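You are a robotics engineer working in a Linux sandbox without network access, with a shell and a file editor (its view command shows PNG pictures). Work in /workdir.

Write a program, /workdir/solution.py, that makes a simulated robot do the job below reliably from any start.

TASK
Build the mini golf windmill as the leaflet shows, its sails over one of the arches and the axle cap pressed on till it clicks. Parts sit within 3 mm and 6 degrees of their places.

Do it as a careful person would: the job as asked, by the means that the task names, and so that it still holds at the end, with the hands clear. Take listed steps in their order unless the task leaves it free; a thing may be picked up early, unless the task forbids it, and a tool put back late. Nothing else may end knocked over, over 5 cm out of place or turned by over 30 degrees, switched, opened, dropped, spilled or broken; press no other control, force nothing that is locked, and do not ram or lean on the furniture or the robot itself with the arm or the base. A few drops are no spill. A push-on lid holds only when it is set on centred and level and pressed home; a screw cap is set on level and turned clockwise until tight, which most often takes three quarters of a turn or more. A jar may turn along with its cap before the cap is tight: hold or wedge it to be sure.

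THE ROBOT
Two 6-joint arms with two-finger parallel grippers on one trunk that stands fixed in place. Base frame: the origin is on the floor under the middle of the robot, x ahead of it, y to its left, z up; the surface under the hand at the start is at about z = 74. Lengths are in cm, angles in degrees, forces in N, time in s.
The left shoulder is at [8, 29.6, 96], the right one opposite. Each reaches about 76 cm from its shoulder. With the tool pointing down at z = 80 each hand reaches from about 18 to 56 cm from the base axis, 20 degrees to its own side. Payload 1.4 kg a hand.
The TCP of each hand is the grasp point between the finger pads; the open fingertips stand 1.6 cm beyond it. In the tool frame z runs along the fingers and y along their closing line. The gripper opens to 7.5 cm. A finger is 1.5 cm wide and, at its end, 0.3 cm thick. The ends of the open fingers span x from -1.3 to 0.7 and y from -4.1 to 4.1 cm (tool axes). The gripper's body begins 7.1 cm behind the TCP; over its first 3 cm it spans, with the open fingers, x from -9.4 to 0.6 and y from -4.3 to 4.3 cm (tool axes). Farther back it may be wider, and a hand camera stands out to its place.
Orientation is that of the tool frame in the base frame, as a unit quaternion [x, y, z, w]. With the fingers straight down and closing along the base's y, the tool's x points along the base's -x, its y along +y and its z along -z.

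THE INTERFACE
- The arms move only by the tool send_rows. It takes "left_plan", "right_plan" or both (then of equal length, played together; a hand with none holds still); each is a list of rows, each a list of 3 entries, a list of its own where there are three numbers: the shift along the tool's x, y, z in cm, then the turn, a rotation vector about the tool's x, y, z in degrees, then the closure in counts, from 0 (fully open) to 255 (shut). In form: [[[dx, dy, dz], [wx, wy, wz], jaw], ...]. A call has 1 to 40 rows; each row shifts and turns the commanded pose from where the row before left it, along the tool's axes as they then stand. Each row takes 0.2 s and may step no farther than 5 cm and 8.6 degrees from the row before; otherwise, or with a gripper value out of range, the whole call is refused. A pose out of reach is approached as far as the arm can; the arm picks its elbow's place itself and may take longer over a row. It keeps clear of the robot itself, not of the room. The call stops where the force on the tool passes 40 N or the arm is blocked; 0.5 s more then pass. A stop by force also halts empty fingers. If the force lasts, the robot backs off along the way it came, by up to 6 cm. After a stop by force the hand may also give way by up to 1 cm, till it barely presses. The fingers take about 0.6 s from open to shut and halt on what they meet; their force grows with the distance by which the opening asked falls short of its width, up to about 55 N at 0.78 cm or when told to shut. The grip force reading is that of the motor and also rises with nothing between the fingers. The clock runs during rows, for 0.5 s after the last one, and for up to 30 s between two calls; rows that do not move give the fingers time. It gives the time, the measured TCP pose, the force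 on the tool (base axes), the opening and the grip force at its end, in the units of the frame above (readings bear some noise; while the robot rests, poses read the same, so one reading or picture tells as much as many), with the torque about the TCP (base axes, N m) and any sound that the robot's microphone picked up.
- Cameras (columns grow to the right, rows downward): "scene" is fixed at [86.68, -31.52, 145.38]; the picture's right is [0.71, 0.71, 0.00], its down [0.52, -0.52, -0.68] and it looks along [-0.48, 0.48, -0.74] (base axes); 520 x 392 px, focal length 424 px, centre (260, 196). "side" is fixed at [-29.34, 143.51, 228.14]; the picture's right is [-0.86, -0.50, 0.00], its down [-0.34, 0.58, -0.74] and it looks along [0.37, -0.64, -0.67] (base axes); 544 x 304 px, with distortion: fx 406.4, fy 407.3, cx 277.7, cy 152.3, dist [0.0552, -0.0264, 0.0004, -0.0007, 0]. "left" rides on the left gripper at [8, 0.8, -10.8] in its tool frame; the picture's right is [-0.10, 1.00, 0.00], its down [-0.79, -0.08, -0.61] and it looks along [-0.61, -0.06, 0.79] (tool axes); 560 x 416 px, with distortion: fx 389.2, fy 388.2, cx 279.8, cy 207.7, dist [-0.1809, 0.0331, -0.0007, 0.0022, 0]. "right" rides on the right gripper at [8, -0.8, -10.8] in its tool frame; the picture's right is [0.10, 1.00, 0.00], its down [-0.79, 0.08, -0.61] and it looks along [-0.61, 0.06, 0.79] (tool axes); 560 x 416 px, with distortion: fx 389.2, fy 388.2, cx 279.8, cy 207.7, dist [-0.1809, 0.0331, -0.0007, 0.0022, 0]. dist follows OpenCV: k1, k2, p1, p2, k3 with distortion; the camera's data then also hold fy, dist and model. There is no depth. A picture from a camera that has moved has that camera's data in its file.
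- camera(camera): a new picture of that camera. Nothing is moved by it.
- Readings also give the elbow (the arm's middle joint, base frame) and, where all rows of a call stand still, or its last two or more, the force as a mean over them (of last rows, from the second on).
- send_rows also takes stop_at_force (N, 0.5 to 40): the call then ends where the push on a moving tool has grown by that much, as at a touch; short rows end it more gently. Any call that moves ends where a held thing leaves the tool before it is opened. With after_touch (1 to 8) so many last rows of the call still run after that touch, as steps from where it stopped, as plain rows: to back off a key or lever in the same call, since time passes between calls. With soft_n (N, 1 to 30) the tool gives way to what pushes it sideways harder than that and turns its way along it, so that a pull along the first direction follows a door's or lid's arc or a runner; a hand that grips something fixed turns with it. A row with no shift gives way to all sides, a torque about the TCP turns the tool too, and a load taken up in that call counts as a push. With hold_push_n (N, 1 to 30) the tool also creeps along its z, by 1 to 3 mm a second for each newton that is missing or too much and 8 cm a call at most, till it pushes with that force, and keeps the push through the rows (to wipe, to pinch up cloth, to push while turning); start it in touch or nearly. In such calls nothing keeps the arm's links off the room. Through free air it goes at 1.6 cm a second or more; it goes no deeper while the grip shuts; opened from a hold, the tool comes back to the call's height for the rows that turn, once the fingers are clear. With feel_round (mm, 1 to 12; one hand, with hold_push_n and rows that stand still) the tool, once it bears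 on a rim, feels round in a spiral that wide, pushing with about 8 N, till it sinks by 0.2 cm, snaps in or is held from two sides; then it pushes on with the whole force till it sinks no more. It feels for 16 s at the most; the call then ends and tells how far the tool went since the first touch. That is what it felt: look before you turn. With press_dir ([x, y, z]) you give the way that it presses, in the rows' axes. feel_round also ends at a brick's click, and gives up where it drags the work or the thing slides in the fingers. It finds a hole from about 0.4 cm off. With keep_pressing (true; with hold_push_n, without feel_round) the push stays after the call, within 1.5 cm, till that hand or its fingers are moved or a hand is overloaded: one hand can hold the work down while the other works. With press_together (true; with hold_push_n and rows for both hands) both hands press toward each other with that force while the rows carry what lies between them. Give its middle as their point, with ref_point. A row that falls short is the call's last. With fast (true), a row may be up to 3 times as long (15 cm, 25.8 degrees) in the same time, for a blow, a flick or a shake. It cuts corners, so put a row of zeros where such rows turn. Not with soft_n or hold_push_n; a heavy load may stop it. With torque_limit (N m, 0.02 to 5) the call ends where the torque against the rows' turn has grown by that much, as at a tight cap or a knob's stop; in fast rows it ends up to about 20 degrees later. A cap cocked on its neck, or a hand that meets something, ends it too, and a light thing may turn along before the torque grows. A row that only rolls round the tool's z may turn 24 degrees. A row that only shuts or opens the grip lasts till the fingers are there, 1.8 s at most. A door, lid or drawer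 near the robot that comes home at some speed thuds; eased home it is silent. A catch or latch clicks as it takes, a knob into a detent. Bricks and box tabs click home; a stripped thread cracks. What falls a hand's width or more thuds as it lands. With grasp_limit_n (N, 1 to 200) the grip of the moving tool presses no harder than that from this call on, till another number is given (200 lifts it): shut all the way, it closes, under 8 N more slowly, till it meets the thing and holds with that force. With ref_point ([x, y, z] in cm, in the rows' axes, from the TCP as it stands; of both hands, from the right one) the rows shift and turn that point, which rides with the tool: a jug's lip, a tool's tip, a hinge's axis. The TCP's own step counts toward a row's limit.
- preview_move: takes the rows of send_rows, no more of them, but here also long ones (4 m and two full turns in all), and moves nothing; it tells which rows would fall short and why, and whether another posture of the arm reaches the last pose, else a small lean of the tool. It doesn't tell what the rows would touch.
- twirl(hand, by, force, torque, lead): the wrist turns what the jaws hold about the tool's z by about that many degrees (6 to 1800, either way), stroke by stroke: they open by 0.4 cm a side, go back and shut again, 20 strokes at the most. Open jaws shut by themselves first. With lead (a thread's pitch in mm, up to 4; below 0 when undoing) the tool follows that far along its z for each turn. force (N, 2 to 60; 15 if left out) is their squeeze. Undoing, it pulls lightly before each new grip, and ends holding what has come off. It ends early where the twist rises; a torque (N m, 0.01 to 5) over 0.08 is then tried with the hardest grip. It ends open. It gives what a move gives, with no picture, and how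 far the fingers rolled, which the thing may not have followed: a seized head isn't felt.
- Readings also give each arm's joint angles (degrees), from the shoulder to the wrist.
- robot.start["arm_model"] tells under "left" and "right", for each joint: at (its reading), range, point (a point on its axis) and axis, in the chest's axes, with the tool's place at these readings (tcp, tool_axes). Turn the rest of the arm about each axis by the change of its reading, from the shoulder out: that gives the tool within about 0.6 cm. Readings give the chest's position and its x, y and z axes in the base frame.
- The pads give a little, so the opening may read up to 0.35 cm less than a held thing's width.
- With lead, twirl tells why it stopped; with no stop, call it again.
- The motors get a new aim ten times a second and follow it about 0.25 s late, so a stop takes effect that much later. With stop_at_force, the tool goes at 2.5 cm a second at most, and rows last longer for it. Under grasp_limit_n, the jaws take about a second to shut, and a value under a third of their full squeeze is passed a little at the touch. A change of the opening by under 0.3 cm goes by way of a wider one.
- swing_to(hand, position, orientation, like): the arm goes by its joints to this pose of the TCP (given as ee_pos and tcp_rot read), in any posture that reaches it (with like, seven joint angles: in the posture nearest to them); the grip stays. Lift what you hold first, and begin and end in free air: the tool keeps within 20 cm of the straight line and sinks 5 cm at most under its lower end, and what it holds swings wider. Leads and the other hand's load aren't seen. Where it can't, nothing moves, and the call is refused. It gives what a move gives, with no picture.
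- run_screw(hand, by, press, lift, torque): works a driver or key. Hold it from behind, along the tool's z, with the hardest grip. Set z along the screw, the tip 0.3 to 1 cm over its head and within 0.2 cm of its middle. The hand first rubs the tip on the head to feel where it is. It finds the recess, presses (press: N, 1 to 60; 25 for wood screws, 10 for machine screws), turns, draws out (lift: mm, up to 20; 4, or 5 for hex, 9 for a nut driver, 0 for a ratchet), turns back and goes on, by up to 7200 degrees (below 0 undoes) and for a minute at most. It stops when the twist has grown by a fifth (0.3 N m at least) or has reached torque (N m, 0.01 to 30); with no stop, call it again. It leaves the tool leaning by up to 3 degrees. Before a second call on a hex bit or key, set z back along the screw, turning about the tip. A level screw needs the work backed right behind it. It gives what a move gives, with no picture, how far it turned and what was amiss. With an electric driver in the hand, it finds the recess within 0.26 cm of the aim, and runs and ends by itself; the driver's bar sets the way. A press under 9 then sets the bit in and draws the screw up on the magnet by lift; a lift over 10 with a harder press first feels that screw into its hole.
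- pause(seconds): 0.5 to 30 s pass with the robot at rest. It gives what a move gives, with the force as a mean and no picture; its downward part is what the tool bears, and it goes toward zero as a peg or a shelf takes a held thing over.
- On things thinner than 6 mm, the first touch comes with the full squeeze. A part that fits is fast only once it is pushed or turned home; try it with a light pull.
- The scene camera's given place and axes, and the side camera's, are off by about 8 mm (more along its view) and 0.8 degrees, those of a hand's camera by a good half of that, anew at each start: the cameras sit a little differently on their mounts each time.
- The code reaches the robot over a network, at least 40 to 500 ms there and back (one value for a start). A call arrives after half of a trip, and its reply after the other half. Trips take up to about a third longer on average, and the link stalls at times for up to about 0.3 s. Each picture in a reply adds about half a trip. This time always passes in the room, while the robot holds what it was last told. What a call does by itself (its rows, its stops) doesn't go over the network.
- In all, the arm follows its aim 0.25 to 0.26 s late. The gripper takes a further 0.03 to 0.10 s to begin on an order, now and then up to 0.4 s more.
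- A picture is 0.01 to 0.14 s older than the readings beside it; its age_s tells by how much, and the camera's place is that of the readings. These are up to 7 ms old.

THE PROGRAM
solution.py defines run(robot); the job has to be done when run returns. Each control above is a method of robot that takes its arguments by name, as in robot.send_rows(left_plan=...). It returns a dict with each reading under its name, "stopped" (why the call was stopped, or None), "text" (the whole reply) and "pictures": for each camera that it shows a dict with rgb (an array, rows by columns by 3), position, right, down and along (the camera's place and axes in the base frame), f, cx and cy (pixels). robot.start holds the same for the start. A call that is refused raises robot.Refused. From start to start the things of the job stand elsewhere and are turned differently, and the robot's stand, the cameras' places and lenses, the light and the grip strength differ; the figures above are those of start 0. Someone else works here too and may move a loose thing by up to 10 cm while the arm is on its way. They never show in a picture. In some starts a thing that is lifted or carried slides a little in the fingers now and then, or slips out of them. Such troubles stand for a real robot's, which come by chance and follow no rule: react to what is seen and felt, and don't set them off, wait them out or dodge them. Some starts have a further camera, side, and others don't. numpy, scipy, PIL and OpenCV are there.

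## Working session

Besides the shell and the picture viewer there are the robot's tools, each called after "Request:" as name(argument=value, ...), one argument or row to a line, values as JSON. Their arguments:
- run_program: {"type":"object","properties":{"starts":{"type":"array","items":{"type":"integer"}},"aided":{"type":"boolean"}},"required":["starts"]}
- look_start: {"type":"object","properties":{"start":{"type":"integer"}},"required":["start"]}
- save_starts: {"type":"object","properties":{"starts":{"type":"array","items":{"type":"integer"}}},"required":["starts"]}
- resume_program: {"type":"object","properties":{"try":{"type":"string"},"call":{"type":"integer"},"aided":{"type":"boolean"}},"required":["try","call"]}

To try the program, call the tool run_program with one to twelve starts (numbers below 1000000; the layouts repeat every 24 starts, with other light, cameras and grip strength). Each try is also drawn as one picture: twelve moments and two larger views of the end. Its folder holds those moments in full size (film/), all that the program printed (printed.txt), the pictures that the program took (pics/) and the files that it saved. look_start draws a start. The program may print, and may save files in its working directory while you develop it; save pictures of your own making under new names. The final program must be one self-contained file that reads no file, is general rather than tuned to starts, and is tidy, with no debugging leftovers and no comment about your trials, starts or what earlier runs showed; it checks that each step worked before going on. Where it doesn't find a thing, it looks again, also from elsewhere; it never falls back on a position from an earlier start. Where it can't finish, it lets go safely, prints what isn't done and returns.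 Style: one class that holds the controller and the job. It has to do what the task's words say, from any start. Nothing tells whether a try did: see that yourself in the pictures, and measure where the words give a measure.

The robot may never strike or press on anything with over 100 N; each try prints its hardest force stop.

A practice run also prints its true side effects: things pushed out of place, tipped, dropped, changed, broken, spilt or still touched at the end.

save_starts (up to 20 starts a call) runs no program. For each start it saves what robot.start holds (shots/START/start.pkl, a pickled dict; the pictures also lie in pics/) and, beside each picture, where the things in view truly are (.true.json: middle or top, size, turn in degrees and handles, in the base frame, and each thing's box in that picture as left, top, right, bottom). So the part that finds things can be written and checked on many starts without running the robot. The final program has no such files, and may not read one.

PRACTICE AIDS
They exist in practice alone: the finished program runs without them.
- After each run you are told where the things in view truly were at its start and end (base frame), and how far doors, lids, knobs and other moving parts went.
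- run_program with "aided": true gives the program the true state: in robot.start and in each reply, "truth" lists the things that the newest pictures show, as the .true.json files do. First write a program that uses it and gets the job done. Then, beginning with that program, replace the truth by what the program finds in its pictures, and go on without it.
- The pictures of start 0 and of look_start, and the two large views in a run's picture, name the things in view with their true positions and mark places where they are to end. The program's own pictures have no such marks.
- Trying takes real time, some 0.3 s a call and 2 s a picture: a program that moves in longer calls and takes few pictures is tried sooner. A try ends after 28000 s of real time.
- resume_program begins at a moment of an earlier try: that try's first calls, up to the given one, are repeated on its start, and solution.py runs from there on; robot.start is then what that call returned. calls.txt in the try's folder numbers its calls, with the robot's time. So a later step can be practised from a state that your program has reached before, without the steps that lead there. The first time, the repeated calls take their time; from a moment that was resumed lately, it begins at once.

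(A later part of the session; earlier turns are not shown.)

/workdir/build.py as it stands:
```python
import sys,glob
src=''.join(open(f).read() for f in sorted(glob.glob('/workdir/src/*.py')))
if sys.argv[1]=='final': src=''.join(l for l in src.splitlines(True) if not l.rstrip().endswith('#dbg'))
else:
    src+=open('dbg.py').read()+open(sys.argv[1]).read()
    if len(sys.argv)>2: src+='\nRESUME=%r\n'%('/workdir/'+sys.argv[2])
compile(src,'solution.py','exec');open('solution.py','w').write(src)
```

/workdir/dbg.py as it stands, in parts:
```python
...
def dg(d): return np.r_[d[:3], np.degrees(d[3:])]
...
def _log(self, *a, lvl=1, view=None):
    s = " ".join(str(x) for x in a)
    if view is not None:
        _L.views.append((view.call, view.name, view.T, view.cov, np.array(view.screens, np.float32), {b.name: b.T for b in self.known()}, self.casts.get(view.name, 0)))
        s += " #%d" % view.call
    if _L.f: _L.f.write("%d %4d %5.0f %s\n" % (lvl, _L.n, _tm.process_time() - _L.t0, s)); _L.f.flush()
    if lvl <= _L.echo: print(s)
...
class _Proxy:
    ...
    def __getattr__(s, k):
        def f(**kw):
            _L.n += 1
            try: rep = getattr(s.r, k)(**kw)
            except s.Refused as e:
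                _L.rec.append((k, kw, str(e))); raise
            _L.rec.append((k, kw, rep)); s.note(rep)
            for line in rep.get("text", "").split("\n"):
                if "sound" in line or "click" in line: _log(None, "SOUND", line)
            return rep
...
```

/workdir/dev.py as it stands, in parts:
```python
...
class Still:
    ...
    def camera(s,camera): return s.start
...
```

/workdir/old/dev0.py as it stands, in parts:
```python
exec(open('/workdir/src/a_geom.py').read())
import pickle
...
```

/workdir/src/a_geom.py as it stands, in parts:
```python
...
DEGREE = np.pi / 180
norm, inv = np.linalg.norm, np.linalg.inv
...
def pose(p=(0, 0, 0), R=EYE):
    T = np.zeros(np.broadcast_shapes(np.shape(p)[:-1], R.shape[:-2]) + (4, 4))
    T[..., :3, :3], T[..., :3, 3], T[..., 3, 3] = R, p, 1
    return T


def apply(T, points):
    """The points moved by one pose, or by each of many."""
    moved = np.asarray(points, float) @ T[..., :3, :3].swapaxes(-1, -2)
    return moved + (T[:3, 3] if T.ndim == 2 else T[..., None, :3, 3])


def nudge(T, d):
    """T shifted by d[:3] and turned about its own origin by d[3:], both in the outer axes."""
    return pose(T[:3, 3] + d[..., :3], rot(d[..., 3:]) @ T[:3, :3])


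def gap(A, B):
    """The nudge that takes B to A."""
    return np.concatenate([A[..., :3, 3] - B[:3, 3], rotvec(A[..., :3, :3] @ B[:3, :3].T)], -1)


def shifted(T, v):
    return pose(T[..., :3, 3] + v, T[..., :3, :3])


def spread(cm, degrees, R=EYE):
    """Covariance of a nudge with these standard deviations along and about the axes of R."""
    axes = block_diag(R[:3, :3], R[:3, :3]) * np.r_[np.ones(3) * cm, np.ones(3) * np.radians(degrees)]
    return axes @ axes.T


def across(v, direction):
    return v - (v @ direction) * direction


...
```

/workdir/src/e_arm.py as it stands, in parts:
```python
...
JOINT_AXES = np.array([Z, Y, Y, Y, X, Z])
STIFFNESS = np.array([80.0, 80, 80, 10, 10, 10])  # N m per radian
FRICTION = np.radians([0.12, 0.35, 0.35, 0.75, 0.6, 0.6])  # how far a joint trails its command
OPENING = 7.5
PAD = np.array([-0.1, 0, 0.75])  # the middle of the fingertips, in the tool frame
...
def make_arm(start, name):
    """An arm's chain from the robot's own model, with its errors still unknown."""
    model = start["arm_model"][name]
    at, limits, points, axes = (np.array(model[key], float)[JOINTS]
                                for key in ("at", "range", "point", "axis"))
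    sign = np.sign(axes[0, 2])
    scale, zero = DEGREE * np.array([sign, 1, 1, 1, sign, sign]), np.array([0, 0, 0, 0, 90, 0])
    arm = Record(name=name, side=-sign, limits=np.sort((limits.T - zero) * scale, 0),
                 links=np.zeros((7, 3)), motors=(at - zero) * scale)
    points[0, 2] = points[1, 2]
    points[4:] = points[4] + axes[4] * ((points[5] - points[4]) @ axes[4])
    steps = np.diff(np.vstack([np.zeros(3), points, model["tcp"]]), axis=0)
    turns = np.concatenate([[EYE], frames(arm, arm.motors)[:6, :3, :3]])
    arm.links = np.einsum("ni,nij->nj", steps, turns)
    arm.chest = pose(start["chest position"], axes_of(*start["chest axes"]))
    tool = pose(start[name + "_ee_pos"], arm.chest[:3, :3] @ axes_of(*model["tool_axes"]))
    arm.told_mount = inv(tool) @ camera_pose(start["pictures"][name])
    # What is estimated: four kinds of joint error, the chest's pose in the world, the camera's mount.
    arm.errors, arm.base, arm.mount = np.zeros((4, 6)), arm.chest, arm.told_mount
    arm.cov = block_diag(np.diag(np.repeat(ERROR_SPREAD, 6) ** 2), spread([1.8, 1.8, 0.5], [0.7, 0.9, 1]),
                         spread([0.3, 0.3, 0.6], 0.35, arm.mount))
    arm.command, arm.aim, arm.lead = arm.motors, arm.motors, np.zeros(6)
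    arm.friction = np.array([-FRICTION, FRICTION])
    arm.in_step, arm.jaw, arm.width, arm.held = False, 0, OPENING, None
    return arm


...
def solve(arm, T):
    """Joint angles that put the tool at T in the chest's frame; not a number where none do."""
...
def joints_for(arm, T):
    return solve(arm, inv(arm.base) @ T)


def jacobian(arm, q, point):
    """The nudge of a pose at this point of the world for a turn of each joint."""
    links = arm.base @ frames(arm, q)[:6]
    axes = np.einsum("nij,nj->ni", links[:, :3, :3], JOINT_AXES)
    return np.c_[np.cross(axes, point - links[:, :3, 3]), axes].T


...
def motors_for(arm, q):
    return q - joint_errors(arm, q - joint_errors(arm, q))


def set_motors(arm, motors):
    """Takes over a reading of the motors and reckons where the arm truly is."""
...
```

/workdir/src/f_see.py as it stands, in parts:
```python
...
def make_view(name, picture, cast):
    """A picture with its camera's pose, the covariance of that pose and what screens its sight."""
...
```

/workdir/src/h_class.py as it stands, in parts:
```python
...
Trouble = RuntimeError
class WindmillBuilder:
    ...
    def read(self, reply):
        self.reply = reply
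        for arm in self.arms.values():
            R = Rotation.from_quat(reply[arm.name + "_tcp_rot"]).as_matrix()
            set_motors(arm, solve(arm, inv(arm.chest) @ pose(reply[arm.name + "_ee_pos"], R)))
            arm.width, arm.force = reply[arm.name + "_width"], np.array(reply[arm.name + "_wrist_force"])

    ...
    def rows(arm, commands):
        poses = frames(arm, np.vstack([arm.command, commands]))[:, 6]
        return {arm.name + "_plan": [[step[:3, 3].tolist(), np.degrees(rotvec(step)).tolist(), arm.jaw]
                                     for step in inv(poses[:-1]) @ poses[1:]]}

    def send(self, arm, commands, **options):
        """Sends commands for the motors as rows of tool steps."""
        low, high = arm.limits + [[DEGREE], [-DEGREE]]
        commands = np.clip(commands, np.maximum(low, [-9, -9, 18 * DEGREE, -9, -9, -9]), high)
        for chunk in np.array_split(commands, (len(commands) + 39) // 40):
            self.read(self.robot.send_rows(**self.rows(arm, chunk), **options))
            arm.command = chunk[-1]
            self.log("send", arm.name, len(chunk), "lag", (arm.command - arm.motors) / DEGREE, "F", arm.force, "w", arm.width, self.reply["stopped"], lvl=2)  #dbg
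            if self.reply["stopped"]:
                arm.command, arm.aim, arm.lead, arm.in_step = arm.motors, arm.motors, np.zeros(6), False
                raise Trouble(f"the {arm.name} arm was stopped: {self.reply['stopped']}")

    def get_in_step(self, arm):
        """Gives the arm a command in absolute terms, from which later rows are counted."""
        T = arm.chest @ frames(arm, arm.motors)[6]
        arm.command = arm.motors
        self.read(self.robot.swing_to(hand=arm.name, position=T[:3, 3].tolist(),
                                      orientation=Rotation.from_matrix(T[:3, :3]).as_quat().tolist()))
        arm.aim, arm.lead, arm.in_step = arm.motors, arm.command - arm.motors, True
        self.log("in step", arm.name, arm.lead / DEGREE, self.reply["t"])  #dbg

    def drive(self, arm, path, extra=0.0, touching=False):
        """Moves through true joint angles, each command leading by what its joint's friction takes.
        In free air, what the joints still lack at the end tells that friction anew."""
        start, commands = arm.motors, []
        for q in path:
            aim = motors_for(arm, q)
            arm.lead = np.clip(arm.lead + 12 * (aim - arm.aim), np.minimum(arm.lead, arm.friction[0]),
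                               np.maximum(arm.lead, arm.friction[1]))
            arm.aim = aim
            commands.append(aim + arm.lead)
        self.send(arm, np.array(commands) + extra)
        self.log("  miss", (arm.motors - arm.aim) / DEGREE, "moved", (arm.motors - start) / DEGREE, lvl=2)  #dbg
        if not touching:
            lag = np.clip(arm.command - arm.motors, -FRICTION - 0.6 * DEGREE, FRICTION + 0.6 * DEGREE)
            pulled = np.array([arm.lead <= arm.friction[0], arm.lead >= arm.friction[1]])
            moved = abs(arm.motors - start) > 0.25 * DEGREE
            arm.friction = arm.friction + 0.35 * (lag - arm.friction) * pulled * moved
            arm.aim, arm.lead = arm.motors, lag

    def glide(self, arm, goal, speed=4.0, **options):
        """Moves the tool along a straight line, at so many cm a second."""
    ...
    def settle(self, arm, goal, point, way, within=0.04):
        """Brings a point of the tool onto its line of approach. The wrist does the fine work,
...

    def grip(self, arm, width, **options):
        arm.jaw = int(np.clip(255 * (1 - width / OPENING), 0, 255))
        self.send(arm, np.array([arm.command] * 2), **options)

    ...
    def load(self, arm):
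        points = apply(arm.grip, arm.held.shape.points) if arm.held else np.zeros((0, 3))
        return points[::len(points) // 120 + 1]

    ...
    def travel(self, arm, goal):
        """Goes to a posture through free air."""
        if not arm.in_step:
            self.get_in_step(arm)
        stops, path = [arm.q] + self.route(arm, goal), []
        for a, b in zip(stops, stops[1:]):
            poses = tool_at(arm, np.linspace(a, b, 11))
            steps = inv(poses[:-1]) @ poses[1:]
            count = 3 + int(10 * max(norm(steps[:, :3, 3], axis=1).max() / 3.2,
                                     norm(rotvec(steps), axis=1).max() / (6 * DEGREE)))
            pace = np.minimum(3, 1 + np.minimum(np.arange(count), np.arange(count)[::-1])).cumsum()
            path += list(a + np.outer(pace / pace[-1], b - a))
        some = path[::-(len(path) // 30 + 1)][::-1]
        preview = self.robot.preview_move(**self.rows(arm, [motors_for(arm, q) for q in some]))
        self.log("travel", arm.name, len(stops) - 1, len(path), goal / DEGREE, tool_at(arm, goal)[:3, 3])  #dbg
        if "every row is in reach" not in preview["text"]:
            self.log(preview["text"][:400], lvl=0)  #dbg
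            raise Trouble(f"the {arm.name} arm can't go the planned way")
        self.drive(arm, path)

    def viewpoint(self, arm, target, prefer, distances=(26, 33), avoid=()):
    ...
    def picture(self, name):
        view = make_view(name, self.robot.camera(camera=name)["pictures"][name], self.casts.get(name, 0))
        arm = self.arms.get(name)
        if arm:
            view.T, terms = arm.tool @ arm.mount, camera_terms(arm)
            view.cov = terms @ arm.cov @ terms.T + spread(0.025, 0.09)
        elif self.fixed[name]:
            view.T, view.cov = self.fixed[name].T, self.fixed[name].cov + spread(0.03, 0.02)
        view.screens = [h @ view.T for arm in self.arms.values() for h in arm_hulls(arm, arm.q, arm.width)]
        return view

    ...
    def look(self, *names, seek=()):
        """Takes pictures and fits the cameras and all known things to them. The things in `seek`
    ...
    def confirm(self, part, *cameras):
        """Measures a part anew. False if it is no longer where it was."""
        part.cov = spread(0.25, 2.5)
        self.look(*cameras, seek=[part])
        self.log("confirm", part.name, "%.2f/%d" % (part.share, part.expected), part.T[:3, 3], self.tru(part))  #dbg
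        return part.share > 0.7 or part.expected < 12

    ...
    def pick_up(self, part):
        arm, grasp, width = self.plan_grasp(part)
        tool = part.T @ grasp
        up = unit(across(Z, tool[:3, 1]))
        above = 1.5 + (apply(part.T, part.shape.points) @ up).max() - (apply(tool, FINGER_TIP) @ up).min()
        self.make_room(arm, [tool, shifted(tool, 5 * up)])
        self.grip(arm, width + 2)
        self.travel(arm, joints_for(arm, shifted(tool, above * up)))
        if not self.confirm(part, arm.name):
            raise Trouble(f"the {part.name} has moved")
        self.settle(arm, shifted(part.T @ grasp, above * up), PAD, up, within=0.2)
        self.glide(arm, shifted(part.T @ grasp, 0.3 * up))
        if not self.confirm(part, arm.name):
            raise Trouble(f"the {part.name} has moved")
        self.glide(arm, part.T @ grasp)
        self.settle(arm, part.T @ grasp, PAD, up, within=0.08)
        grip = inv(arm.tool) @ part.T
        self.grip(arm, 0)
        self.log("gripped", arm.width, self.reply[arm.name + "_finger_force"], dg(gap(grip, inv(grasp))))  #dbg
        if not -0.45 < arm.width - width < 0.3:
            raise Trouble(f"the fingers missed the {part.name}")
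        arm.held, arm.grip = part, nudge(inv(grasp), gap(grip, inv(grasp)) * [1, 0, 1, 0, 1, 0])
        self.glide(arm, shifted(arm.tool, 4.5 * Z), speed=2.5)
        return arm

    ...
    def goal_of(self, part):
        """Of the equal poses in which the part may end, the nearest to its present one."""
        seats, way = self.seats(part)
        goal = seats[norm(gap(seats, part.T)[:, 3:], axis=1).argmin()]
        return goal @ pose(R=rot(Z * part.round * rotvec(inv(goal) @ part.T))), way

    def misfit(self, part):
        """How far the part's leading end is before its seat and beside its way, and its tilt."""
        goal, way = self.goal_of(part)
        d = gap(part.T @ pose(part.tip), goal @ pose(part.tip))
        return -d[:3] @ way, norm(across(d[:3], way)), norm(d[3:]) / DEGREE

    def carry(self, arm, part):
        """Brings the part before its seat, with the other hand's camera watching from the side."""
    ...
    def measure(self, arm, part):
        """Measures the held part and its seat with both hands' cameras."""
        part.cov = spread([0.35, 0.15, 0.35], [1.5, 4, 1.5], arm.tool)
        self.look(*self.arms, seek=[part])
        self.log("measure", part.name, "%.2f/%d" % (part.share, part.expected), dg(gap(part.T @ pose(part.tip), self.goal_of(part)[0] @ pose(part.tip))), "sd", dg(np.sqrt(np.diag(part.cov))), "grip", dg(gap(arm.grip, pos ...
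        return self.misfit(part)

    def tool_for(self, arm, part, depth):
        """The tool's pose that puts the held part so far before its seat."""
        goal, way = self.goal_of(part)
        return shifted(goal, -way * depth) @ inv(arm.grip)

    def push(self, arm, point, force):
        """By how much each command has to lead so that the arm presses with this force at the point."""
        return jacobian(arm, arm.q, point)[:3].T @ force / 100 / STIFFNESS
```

View /workdir/v/a.png

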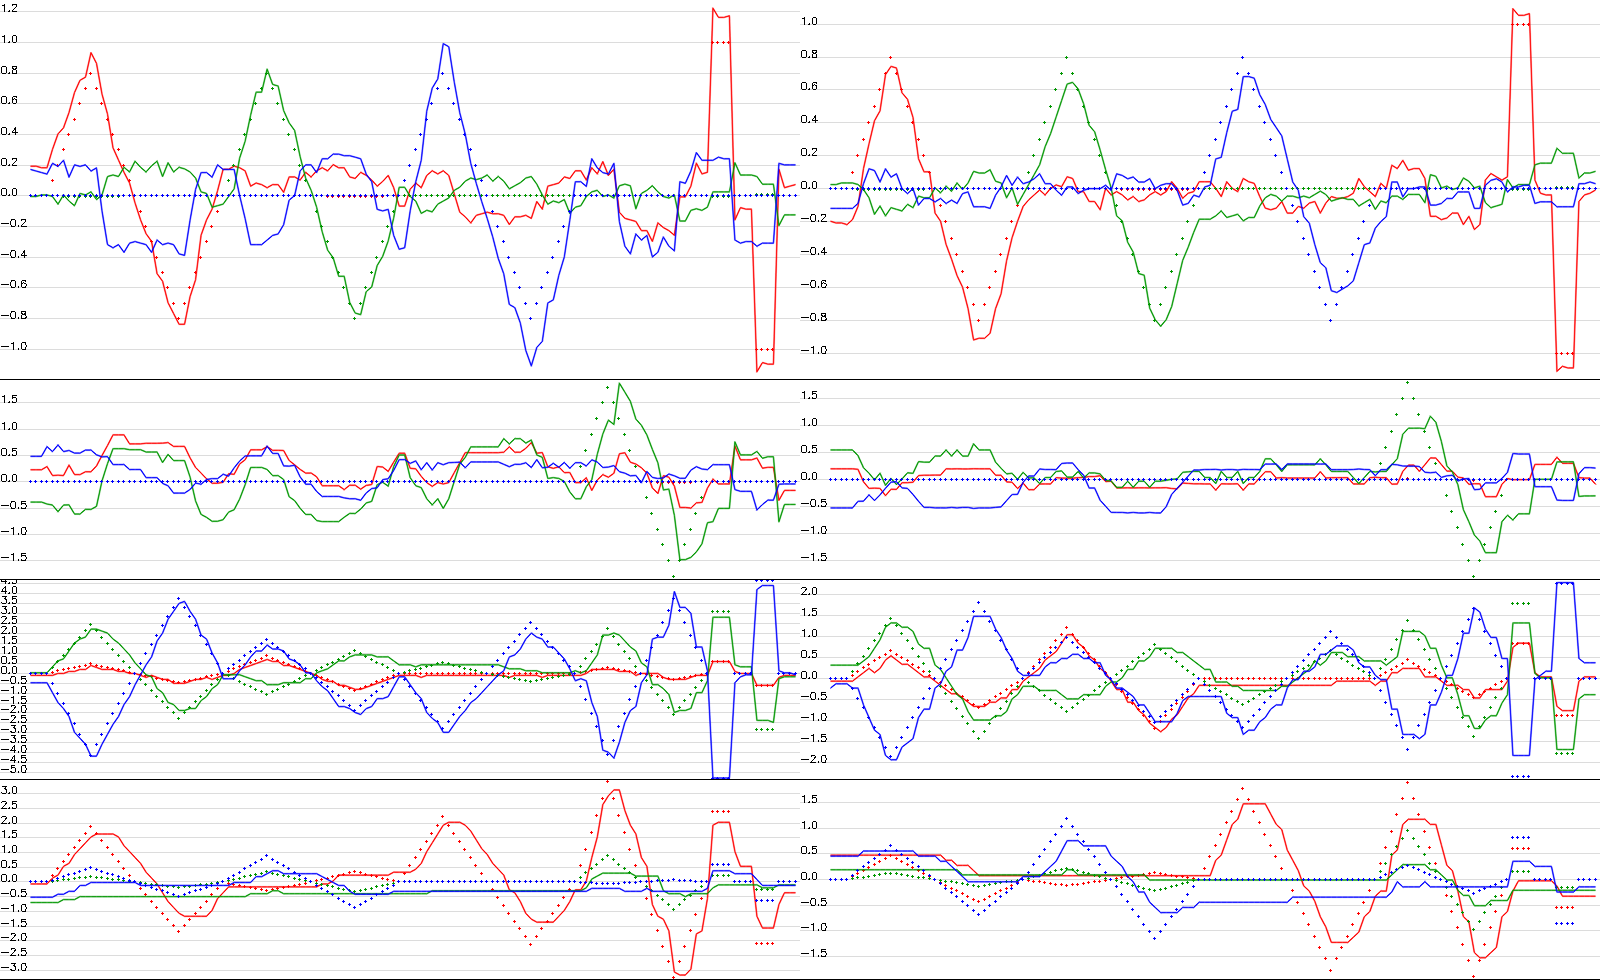

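```bash
cd /workdir && python3 - <<'EOF'
s=open('src/h_class.py').read()
a=s.index("    def drive(self");b=s.index("    def grip(self")
s=s[:a]+'''    def glide(self, arm, goal, speed=4.0):
        """Moves the tool along a straight line, at so many cm a second."""
        d = gap(goal, arm.tool)
        count = int(max(norm(d[:3]) / (0.2 * speed), norm(d[3:]) / (3 * DEGREE))) + 1
        path = joints_for(arm, nudge(arm.tool, np.linspace(0, d, count + 1)[1:]))
        if not np.isfinite(path).all():
            raise Trouble("the straight way is out of reach")
        self.send(arm, np.array([motors_for(arm, q) for q in path]) + arm.command - arm.motors)

    def creep(self, arm, goal, point, way, step=0.2, limit=8.0, steer=0.7):
        """Moves a point of the tool to its goal in short steps along `way`, and steers it onto its
        line at each: the joints' friction makes the arm exact only while it keeps its direction.
        False if the way was barred by more than `limit` newtons."""
        goal, lead = goal @ pose(point), 0.0
        miss = gap(goal, arm.tool @ pose(point))
        while miss[:3] @ way > 0.08:
            ahead = miss[:3] @ way
            stride = min(max(step, 0.3 * ahead), ahead)
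            J = jacobian(arm, arm.q, apply(arm.tool, point))
            lag = J @ (arm.command - arm.motors)
            aside, tilt = across(lag[:3] + steer * miss[:3], way), lag[3:] + 0.5 * steer * miss[3:]
            lag = np.r_[limited(aside, 0.5) + way * (lag[:3] @ way + stride), limited(tilt, 1.3 * DEGREE)]
            command = arm.motors + np.linalg.solve(J, lag)
            self.send(arm, np.linspace(arm.command, command, 2 + int(stride / 0.5))[1:])
            miss = gap(goal, arm.tool @ pose(point))
            lead += stride - (ahead - miss[:3] @ way)
            self.log("  creep", dg(miss), "lead %.2f" % lead, arm.force, lvl=2)  #dbg
            if lead > 1.2 or (lead > 0.25 and -arm.force @ way > limit):
                return False
        return True

'''+s[b:]
s=s.replace("arm.command, arm.aim, arm.lead, arm.in_step = arm.motors, arm.motors, np.zeros(6), False","arm.command, arm.in_step = arm.motors, False")
s=s.replace("""        arm.aim, arm.lead, arm.in_step = arm.motors, arm.command - arm.motors, True
        self.log("in step", arm.name, arm.lead / DEGREE, self.reply["t"])  #dbg
""","""        arm.in_step = True
""")
s=s.replace("""        some = path[::-(len(path) // 30 + 1)][::-1]
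        preview = self.robot.preview_move(**self.rows(arm, [motors_for(arm, q) for q in some]))
""","""        commands = np.array([motors_for(arm, q) for q in path])
        preview = self.robot.preview_move(**self.rows(arm, commands[::-(len(path) // 40 + 1)][::-1]))
""")
s=s.replace("        self.drive(arm, path)\n","        self.send(arm, commands)\n")
a=s.index("        self.settle(arm, shifted(part.T @ grasp, above");b=s.index("        grip = inv(arm.tool) @ part.T")
s=s[:a]+'''        self.creep(arm, shifted(part.T @ grasp, 0.6 * up), PAD, -up, step=0.5)
        if not self.confirm(part, arm.name):
            raise Trouble(f"the {part.name} has moved")
        self.creep(arm, part.T @ grasp, PAD, -up, step=0.25)
'''+s[b:]
s=s.replace("""        part.cov = spread(0.25, 2.5)
        self.look(*cameras, seek=[part])
""","""        self.look(*cameras)
""")
s=s.replace("""        view = make_view(name, self.robot.camera(camera=name)["pictures"][name], self.casts.get(name, 0))
        arm = self.arms.get(name)
        if arm:
""","""        view = make_view(name, self.robot.camera(camera=name)["pictures"][name], self.casts.get(name, 0))
        arm = self.arms.get(name)
        if arm:
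            set_motors(arm, solve(arm, inv(arm.chest) @ view.T @ inv(arm.told_mount)))
""")
open('src/h_class.py','w').write(s)
s=open('src/e_arm.py').read()
s=s.replace("""    arm.command, arm.aim, arm.lead = arm.motors, arm.motors, np.zeros(6)
    arm.friction = np.array([-FRICTION, FRICTION])
    arm.in_step, arm.jaw, arm.width, arm.held = False, 0, OPENING, None
""","""    arm.command, arm.in_step, arm.jaw, arm.width, arm.held = arm.motors, False, 0, OPENING, None
""")
s=s.replace("np.array([80.0, 80, 80, 10, 10, 10])","np.array([320.0, 320, 320, 40, 40, 40])")
s=s.replace("FRICTION = np.radians([0.12, 0.35, 0.35, 0.75, 0.6, 0.6])  # how far a joint trails its command\n","")
open('src/e_arm.py','w').write(s)
s=open('src/a_geom.py').read()
s=s.replace('''def across(v, direction):''','''def limited(v, length):
    return v * min(1, length / (norm(v) + 1e-12))


def across(v, direction):''')
open('src/a_geom.py','w').write(s)
s=open('dbg.py').read()
s=s.replace('''                if "sound" in line or "click" in line: _log(None, "SOUND", line)''','''                if k == "send_rows" and not line.startswith(("t:", "left_", "right_", "chest", "left joints", "right joints")): _log(None, "SOUND", line[:300], lvl=0)''')
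open('dbg.py','w').write(s)
import pickle
rec=pickle.load(open('runs/007_start5/rec.pkl','rb'))[0]
print(set(k for r in rec for k in r[2]))
EOF
cat > m2.py <<'EOF'
def put(b, p, forces):
    arm = b.pick_up(p); b.carry(arm, p); b.save(p.name)
    b.measure(arm, p); ok = []
    way = b.goal_of(p)[1]
    def go(d, **k): ok.append(b.creep(arm, b.tool_for(arm, p, d), apply(arm.grip, p.tip), way, **k))
    for gate in p.gates:
        go(gate + 0.7, step=0.3); b.measure(arm, p)
        go(gate + 0.2, step=0.15); b.measure(arm, p)
        go(gate - 0.6, step=0.15, steer=0.4); b.measure(arm, p)
    go(0, step=0.3, steer=0.3); b.measure(arm, p); b.save(p.name + " in")
    c = arm.command
    for f in forces:
        b.send(arm, np.array([c + b.push(arm, apply(p.T, p.tip), way * f)] * 2))
        b.log("PUSH", f, np.array(b.misfit(p)), "F", arm.force)
        if f == 0 or p.name == "cap": b.measure(arm, p)
    arm.held = None
    b.grip(arm, arm.width + 1.5)
    b.glide(arm, shifted(arm.tool, -way * 4))
    p.cov = spread(0.2, 3); b.look("left", "right", seek=[p]); b.log("RESULT", p.name, arm.name, ok, np.array(b.misfit(p)), lvl=0)
    seats, _ = b.seats(p); i = norm(gap(seats, p.T)[:, 3:], axis=1).argmin(); p.T = p.T @ inv(b.goal_of(p)[0]) @ seats[0]
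    b.save(p.name + " done")
def main(b):
    for a in b.arms.values(): a.in_step = False
    for p in b.parts[4:7]: put(b, p, [3, 6, 0])
    for p in b.parts[7:9]: put(b, p, [0])
    put(b, b.parts[9], [2, 4, 7, 10, 14, 0])
EOF
python3 build.py m2.py runs/007_start5/state_walls.pkl
```

```text
{'right_width', 'truth', 'left_ee_pos', "right joints allow a turn about the tool's z of", 'arm_model', 'right_mean force', 'chest axes', 'left_torque', 'left_joint angles', 'pictures', 'stopped', 'left_tcp_rot', 'left_finger_force', 'right_tcp_rot', 'left_width', 'left_elbow', 'taken', 't', 'right_wrist_force', 'every row is in reach', 'left_mean force', "left joints allow a turn about the tool's z of", 'right_torque', 'right_joint angles', 'right_ee_pos', 'text', 'chest position', 'left_wrist_force', 'right_finger_force', 'right_elbow'}
```

Request:
resume_program(
  try="007_start5",
  call=242,
  aided=true,
)

```text
start 5: the program ran to its end; ended at 334 s after 76 calls; force stops 0; side effects: mill tower broken; mill tower is still touched; picture: runs/009_start5/film.png
truly, at the start (base frame, cm): plain mill wall middle [47.0, 27.0, 80.0], turned 0.0 degrees; arched mill wall middle [28.5, 24.0, 78.7], turned -90.0 degrees; plain mill wall middle [47.0, 21.0, 80.0], turned 0.0 degrees; arched mill wall middle [34.5, 24.0, 78.7], turned -90.0 degrees; mill deck middle [48.0, -15.5, 76.0], turned -90.0 degrees; tower tube middle [21.8, 13.4, 78.8], turned -55.0 degrees; mill head middle [29.2, 5.5, 78.9], turned -90.0 degrees; cork spacer middle [32.2, 11.7, 75.4], turned 148.0 degrees; sail cross middle [32.5, -15.0, 75.5], turned -90.0 degrees; yellow axle cap middle [20.7, -0.1, 74.6], turned -94.0 degrees; green long-sleeved shirt middle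 [38.1, 45.1, 76.6], its own corners (two of the hem, then the upper outer ends) [[33.5, 44.5, 74.3], [33.0, 48.9, 74.1], [40.6, 51.2, 75.6], [46.0, 41.5, 74.4]], the middle of its top edge [41.4, 54.9, 74.2], 17% lying open; windmill base middle [45.5, 4.0, 75.5], turned -90.0 degrees; windmill work board middle [39.0, 4.0, 75.5], turned -90.0 degrees; red t-shirt middle [35.2, -38.0, 76.2], its own corners (two of the hem, then the upper outer ends) [[30.1, -40.4, 74.3], [35.6, -37.4, 74.2], [38.4, -44.2, 74.1], [30.8, -26.5, 74.1]], the middle of its top edge [39.7, -34.5, 74.2], 22% lying open; windmill leaflet middle [67.5, 5.1, 87.3], turned -93.0 degrees; folded t-shirt middle [61.1, -35.0, 77.1], turned -89.0 degrees
truly, at the end (base frame, cm): plain mill wall middle [45.6, 7.8, 80.2], turned 0.0 degrees; arched mill wall middle [42.3, 4.0, 80.1], turned -90.0 degrees; plain mill wall middle [45.6, 0.2, 80.2], turned 0.0 degrees; arched mill wall middle [48.7, 4.0, 80.1], turned -90.0 degrees; mill deck middle [45.6, 4.0, 85.3], turned -90.0 degrees; tower tube middle [21.8, 13.4, 78.8], turned -56.0 degrees; mill head middle [29.2, 5.5, 78.9], turned -90.0 degrees; cork spacer middle [32.2, 11.7, 75.4], turned 148.0 degrees; sail cross middle [32.5, -15.0, 75.5], turned -90.0 degrees; yellow axle cap middle [20.7, -0.1, 74.6], turned -94.0 degrees; windmill work board middle [39.0, 4.0, 75.5], turned -90.0 degrees; windmill base middle [45.5, 4.0, 75.5], turned -90.0 degrees; red t-shirt middle [35.2, -38.0, 76.2], its own corners (two of the hem, then the upper outer ends) [[30.1, -40.4, 74.3], [35.6, -37.4, 74.2], [38.4, -44.2, 74.1], [30.8, -26.5, 74.1]], the middle of its top edge [39.7, -34.5, 74.2], 22% lying open; folded t-shirt middle [61.1, -35.0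, 77.1], turned -89.0 degrees; green long-sleeved shirt middle [38.1, 45.1, 76.6], its own corners (two of the hem, then the upper outer ends) [[33.5, 44.5, 74.3], [33.0, 48.9, 74.1], [40.6, 51.2, 75.6], [46.0, 41.5, 74.4]], the middle of its top edge [41.4, 54.9, 74.2], 17% lying open; folded t-shirt middle [61.0, -35.9, 75.0], turned -91.0 degrees
RESULT deck right [True, True, True, True] [0.09 0.12 0.22]
SOUND heard: crack
Traceback (most recent call last):
  File "solution.py", line 1416, in run
    main(b)
    ~~~~^^^
  File "solution.py", line 1445, in main
    for p in b.parts[4:7]: put(b, p, [3, 6, 0])
                           ~~~^^^^^^^^^^^^^^^^^
  File "solution.py", line 1423, in put
    arm = b.pick_up(p); b.carry(arm, p); b.save(p.name)
  File "solution.py", line 1299, in pick_up
    raise Trouble(f"the fingers missed the {part.name}")
RuntimeError: the fingers missed the tube
```

```bash
cd /workdir && ls && wc -l src/*.py && cat build.py dbg.py m2.py
```

```text
build.py
cal.pkl
dbg.py
dev.py
fing.pkl
kin.py
lib0.py
m1.py
m2.py
m3.py
mont.py
old
pics
runs
shots
show.py
solution.py
src
src_old
start0
t1.py
t2.py
t3.py
t4.py
t5.py
t6.py
v
  125 src/a_geom.py
   30 src/b_colour.py
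  111 src/c_solid.py
   68 src/d_kit.py
  208 src/e_arm.py
  229 src/f_see.py
   83 src/g_parts.py
  498 src/h_class.py
 1352 total
import sys,glob
src=''.join(open(f).read() for f in sorted(glob.glob('/workdir/src/*.py')))
if sys.argv[1]=='final': src=''.join(l for l in src.splitlines(True) if not l.rstrip().endswith('#dbg'))
else:
    src+=open('dbg.py').read()+open(sys.argv[1]).read()
    if len(sys.argv)>2: src+='\nRESUME=%r\n'%('/workdir/'+sys.argv[2])
compile(src,'solution.py','exec');open('solution.py','w').write(src)

import pickle as _pk, time as _tm, os as _os, traceback as _tb
np.set_printoptions(precision=2, suppress=True, linewidth=200)
def dg(d): return np.r_[d[:3], np.degrees(d[3:])]
_L = Record(f=None, t0=_tm.process_time(), n=0, rec=[], truth={}, echo=0, views=[], O=None)
def _log(self, *a, lvl=1, view=None):
    s = " ".join(str(x) for x in a)
    if view is not None:
        _L.views.append((view.call, view.name, view.T, view.cov, np.array(view.screens, np.float32), {b.name: b.T for b in self.known()}, self.casts.get(view.name, 0)))
        s += " #%d" % view.call
    if _L.f: _L.f.write("%d %4d %5.0f %s\n" % (lvl, _L.n, _tm.process_time() - _L.t0, s)); _L.f.flush()
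    if lvl <= _L.echo: print(s)
WindmillBuilder.log = _log
_picture = WindmillBuilder.picture
def _pic(self, name):
    v = _picture(self, name); v.call = _L.n; return v
WindmillBuilder.picture = _pic
class _Proxy:
    def __init__(s, r):
        s.r = r; s.start = r.start; s.Refused = r.Refused; _L.rec.append(("start", {}, r.start)); s.note(r.start)
    def note(s, rep):
        for t in rep.get("truth", []):
            _L.truth.setdefault(t["name"], []).append((_L.n, t))
            if t["name"] == "windmill base" and _L.O is None: _L.O = np.array(t["centre"]) - [6.5, 0, 1.5]
    def __getattr__(s, k):
        def f(**kw):
            _L.n += 1
            try: rep = getattr(s.r, k)(**kw)
            except s.Refused as e:
                _L.rec.append((k, kw, str(e))); raise
            _L.rec.append((k, kw, rep)); s.note(rep)
            for line in rep.get("text", "").split("\n"):
                if k == "send_rows" and not line.startswith(("t:", "left_", "right_", "chest", "left joints", "right joints")): _log(None, "SOUND", line[:300], lvl=0)
            return rep
        return f
def _save(self, tag):
    st = {k: v for k, v in vars(self).items() if k not in ("robot", "views", "reply", "parts", "bodies", "board", "fixed")}
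    fx = {k: Record(T=v.T, cov=v.cov) for k, v in self.fixed.items()}
    _pk.dump((st, fx, {p.name: (p.T, p.cov, p.done) for p in self.parts}, _L.O), open("state_%s.pkl" % tag.replace(" ", "_"), "wb"))
    self.log("STATE", tag, "call", _L.n, "t", self.reply["t"])
def _restore(self, path):
    st, fx, ps, _L.O = _pk.load(open(path, "rb"))
    vars(self).update(st); self.fixed = fx
    self.board, self.parts = make_body("board", "board", pose()), make_parts()
    self.bodies = {body.name: body for body in [self.board] + self.parts}
    for p in self.parts: p.T, p.cov, p.done = ps[p.name]
    for a in self.arms.values():
        if a.held: a.held = self.bodies[a.held.name]
WindmillBuilder.save = _save
def _tru(self, part):
    nm = {"plain wall": "plain mill wall", "arched wall": "arched mill wall", "deck": "mill deck", "tube": "tower tube", "head": "mill head", "spacer": "cork spacer", "sails": "sail cross", "cap": "yellow axle cap"}[part.kind]
    L = [t for n, t in _L.truth.get(nm, []) if n == _L.truth[nm][-1][0]]
    if not L or part.T is None or _L.O is None: return ""
    P = part.shape.points; c = apply(part.T, (P.min(0) + P.max(0)) / 2)
    t = min(L, key=lambda t: norm(t["centre"] - _L.O - c))
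    return "est-true %s true %s tilt %s yaw %s" % (c - (t["centre"] - _L.O), t["centre"] - _L.O, t["tilt"], t["yaw"])
WindmillBuilder.tru = _tru
def run(robot):
    _L.f = open("log.txt", "w"); _L.n = 0; _L.rec = []; _L.views = []; _L.truth = {}; _L.O = None; _L.t0 = _tm.process_time()
    try:
        if RESUME:
            b = WindmillBuilder.__new__(WindmillBuilder); b.robot = _Proxy(robot); b.reply = robot.start; _restore(b, RESUME)
        else: b = WindmillBuilder(_Proxy(robot))
        main(b)
    except Exception:
        s = _tb.format_exc(); print(s[-1200:]); _L.f.write(s)
    finally:
        _pk.dump((_L.rec, _L.views), open("rec.pkl", "wb")); _L.f.close()
RESUME = None
def put(b, p, forces):
    arm = b.pick_up(p); b.carry(arm, p); b.save(p.name)
    b.measure(arm, p); ok = []
    way = b.goal_of(p)[1]
    def go(d, **k): ok.append(b.creep(arm, b.tool_for(arm, p, d), apply(arm.grip, p.tip), way, **k))
    for gate in p.gates:
        go(gate + 0.7, step=0.3); b.measure(arm, p)
        go(gate + 0.2, step=0.15); b.measure(arm, p)
        go(gate - 0.6, step=0.15, steer=0.4); b.measure(arm, p)
    go(0, step=0.3, steer=0.3); b.measure(arm, p); b.save(p.name + " in")
    c = arm.command
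    for f in forces:
        b.send(arm, np.array([c + b.push(arm, apply(p.T, p.tip), way * f)] * 2))
        b.log("PUSH", f, np.array(b.misfit(p)), "F", arm.force)
        if f == 0 or p.name == "cap": b.measure(arm, p)
    arm.held = None
    b.grip(arm, arm.width + 1.5)
    b.glide(arm, shifted(arm.tool, -way * 4))
    p.cov = spread(0.2, 3); b.look("left", "right", seek=[p]); b.log("RESULT", p.name, arm.name, ok, np.array(b.misfit(p)), lvl=0)
    seats, _ = b.seats(p); i = norm(gap(seats, p.T)[:, 3:], axis=1).argmin(); p.T = p.T @ inv(b.goal_of(p)[0]) @ seats[0]
    b.save(p.name + " done")
def main(b):
    for a in b.arms.values(): a.in_step = False
    for p in b.parts[4:7]: put(b, p, [3, 6, 0])
    for p in b.parts[7:9]: put(b, p, [0])
    put(b, b.parts[9], [2, 4, 7, 10, 14, 0])
```

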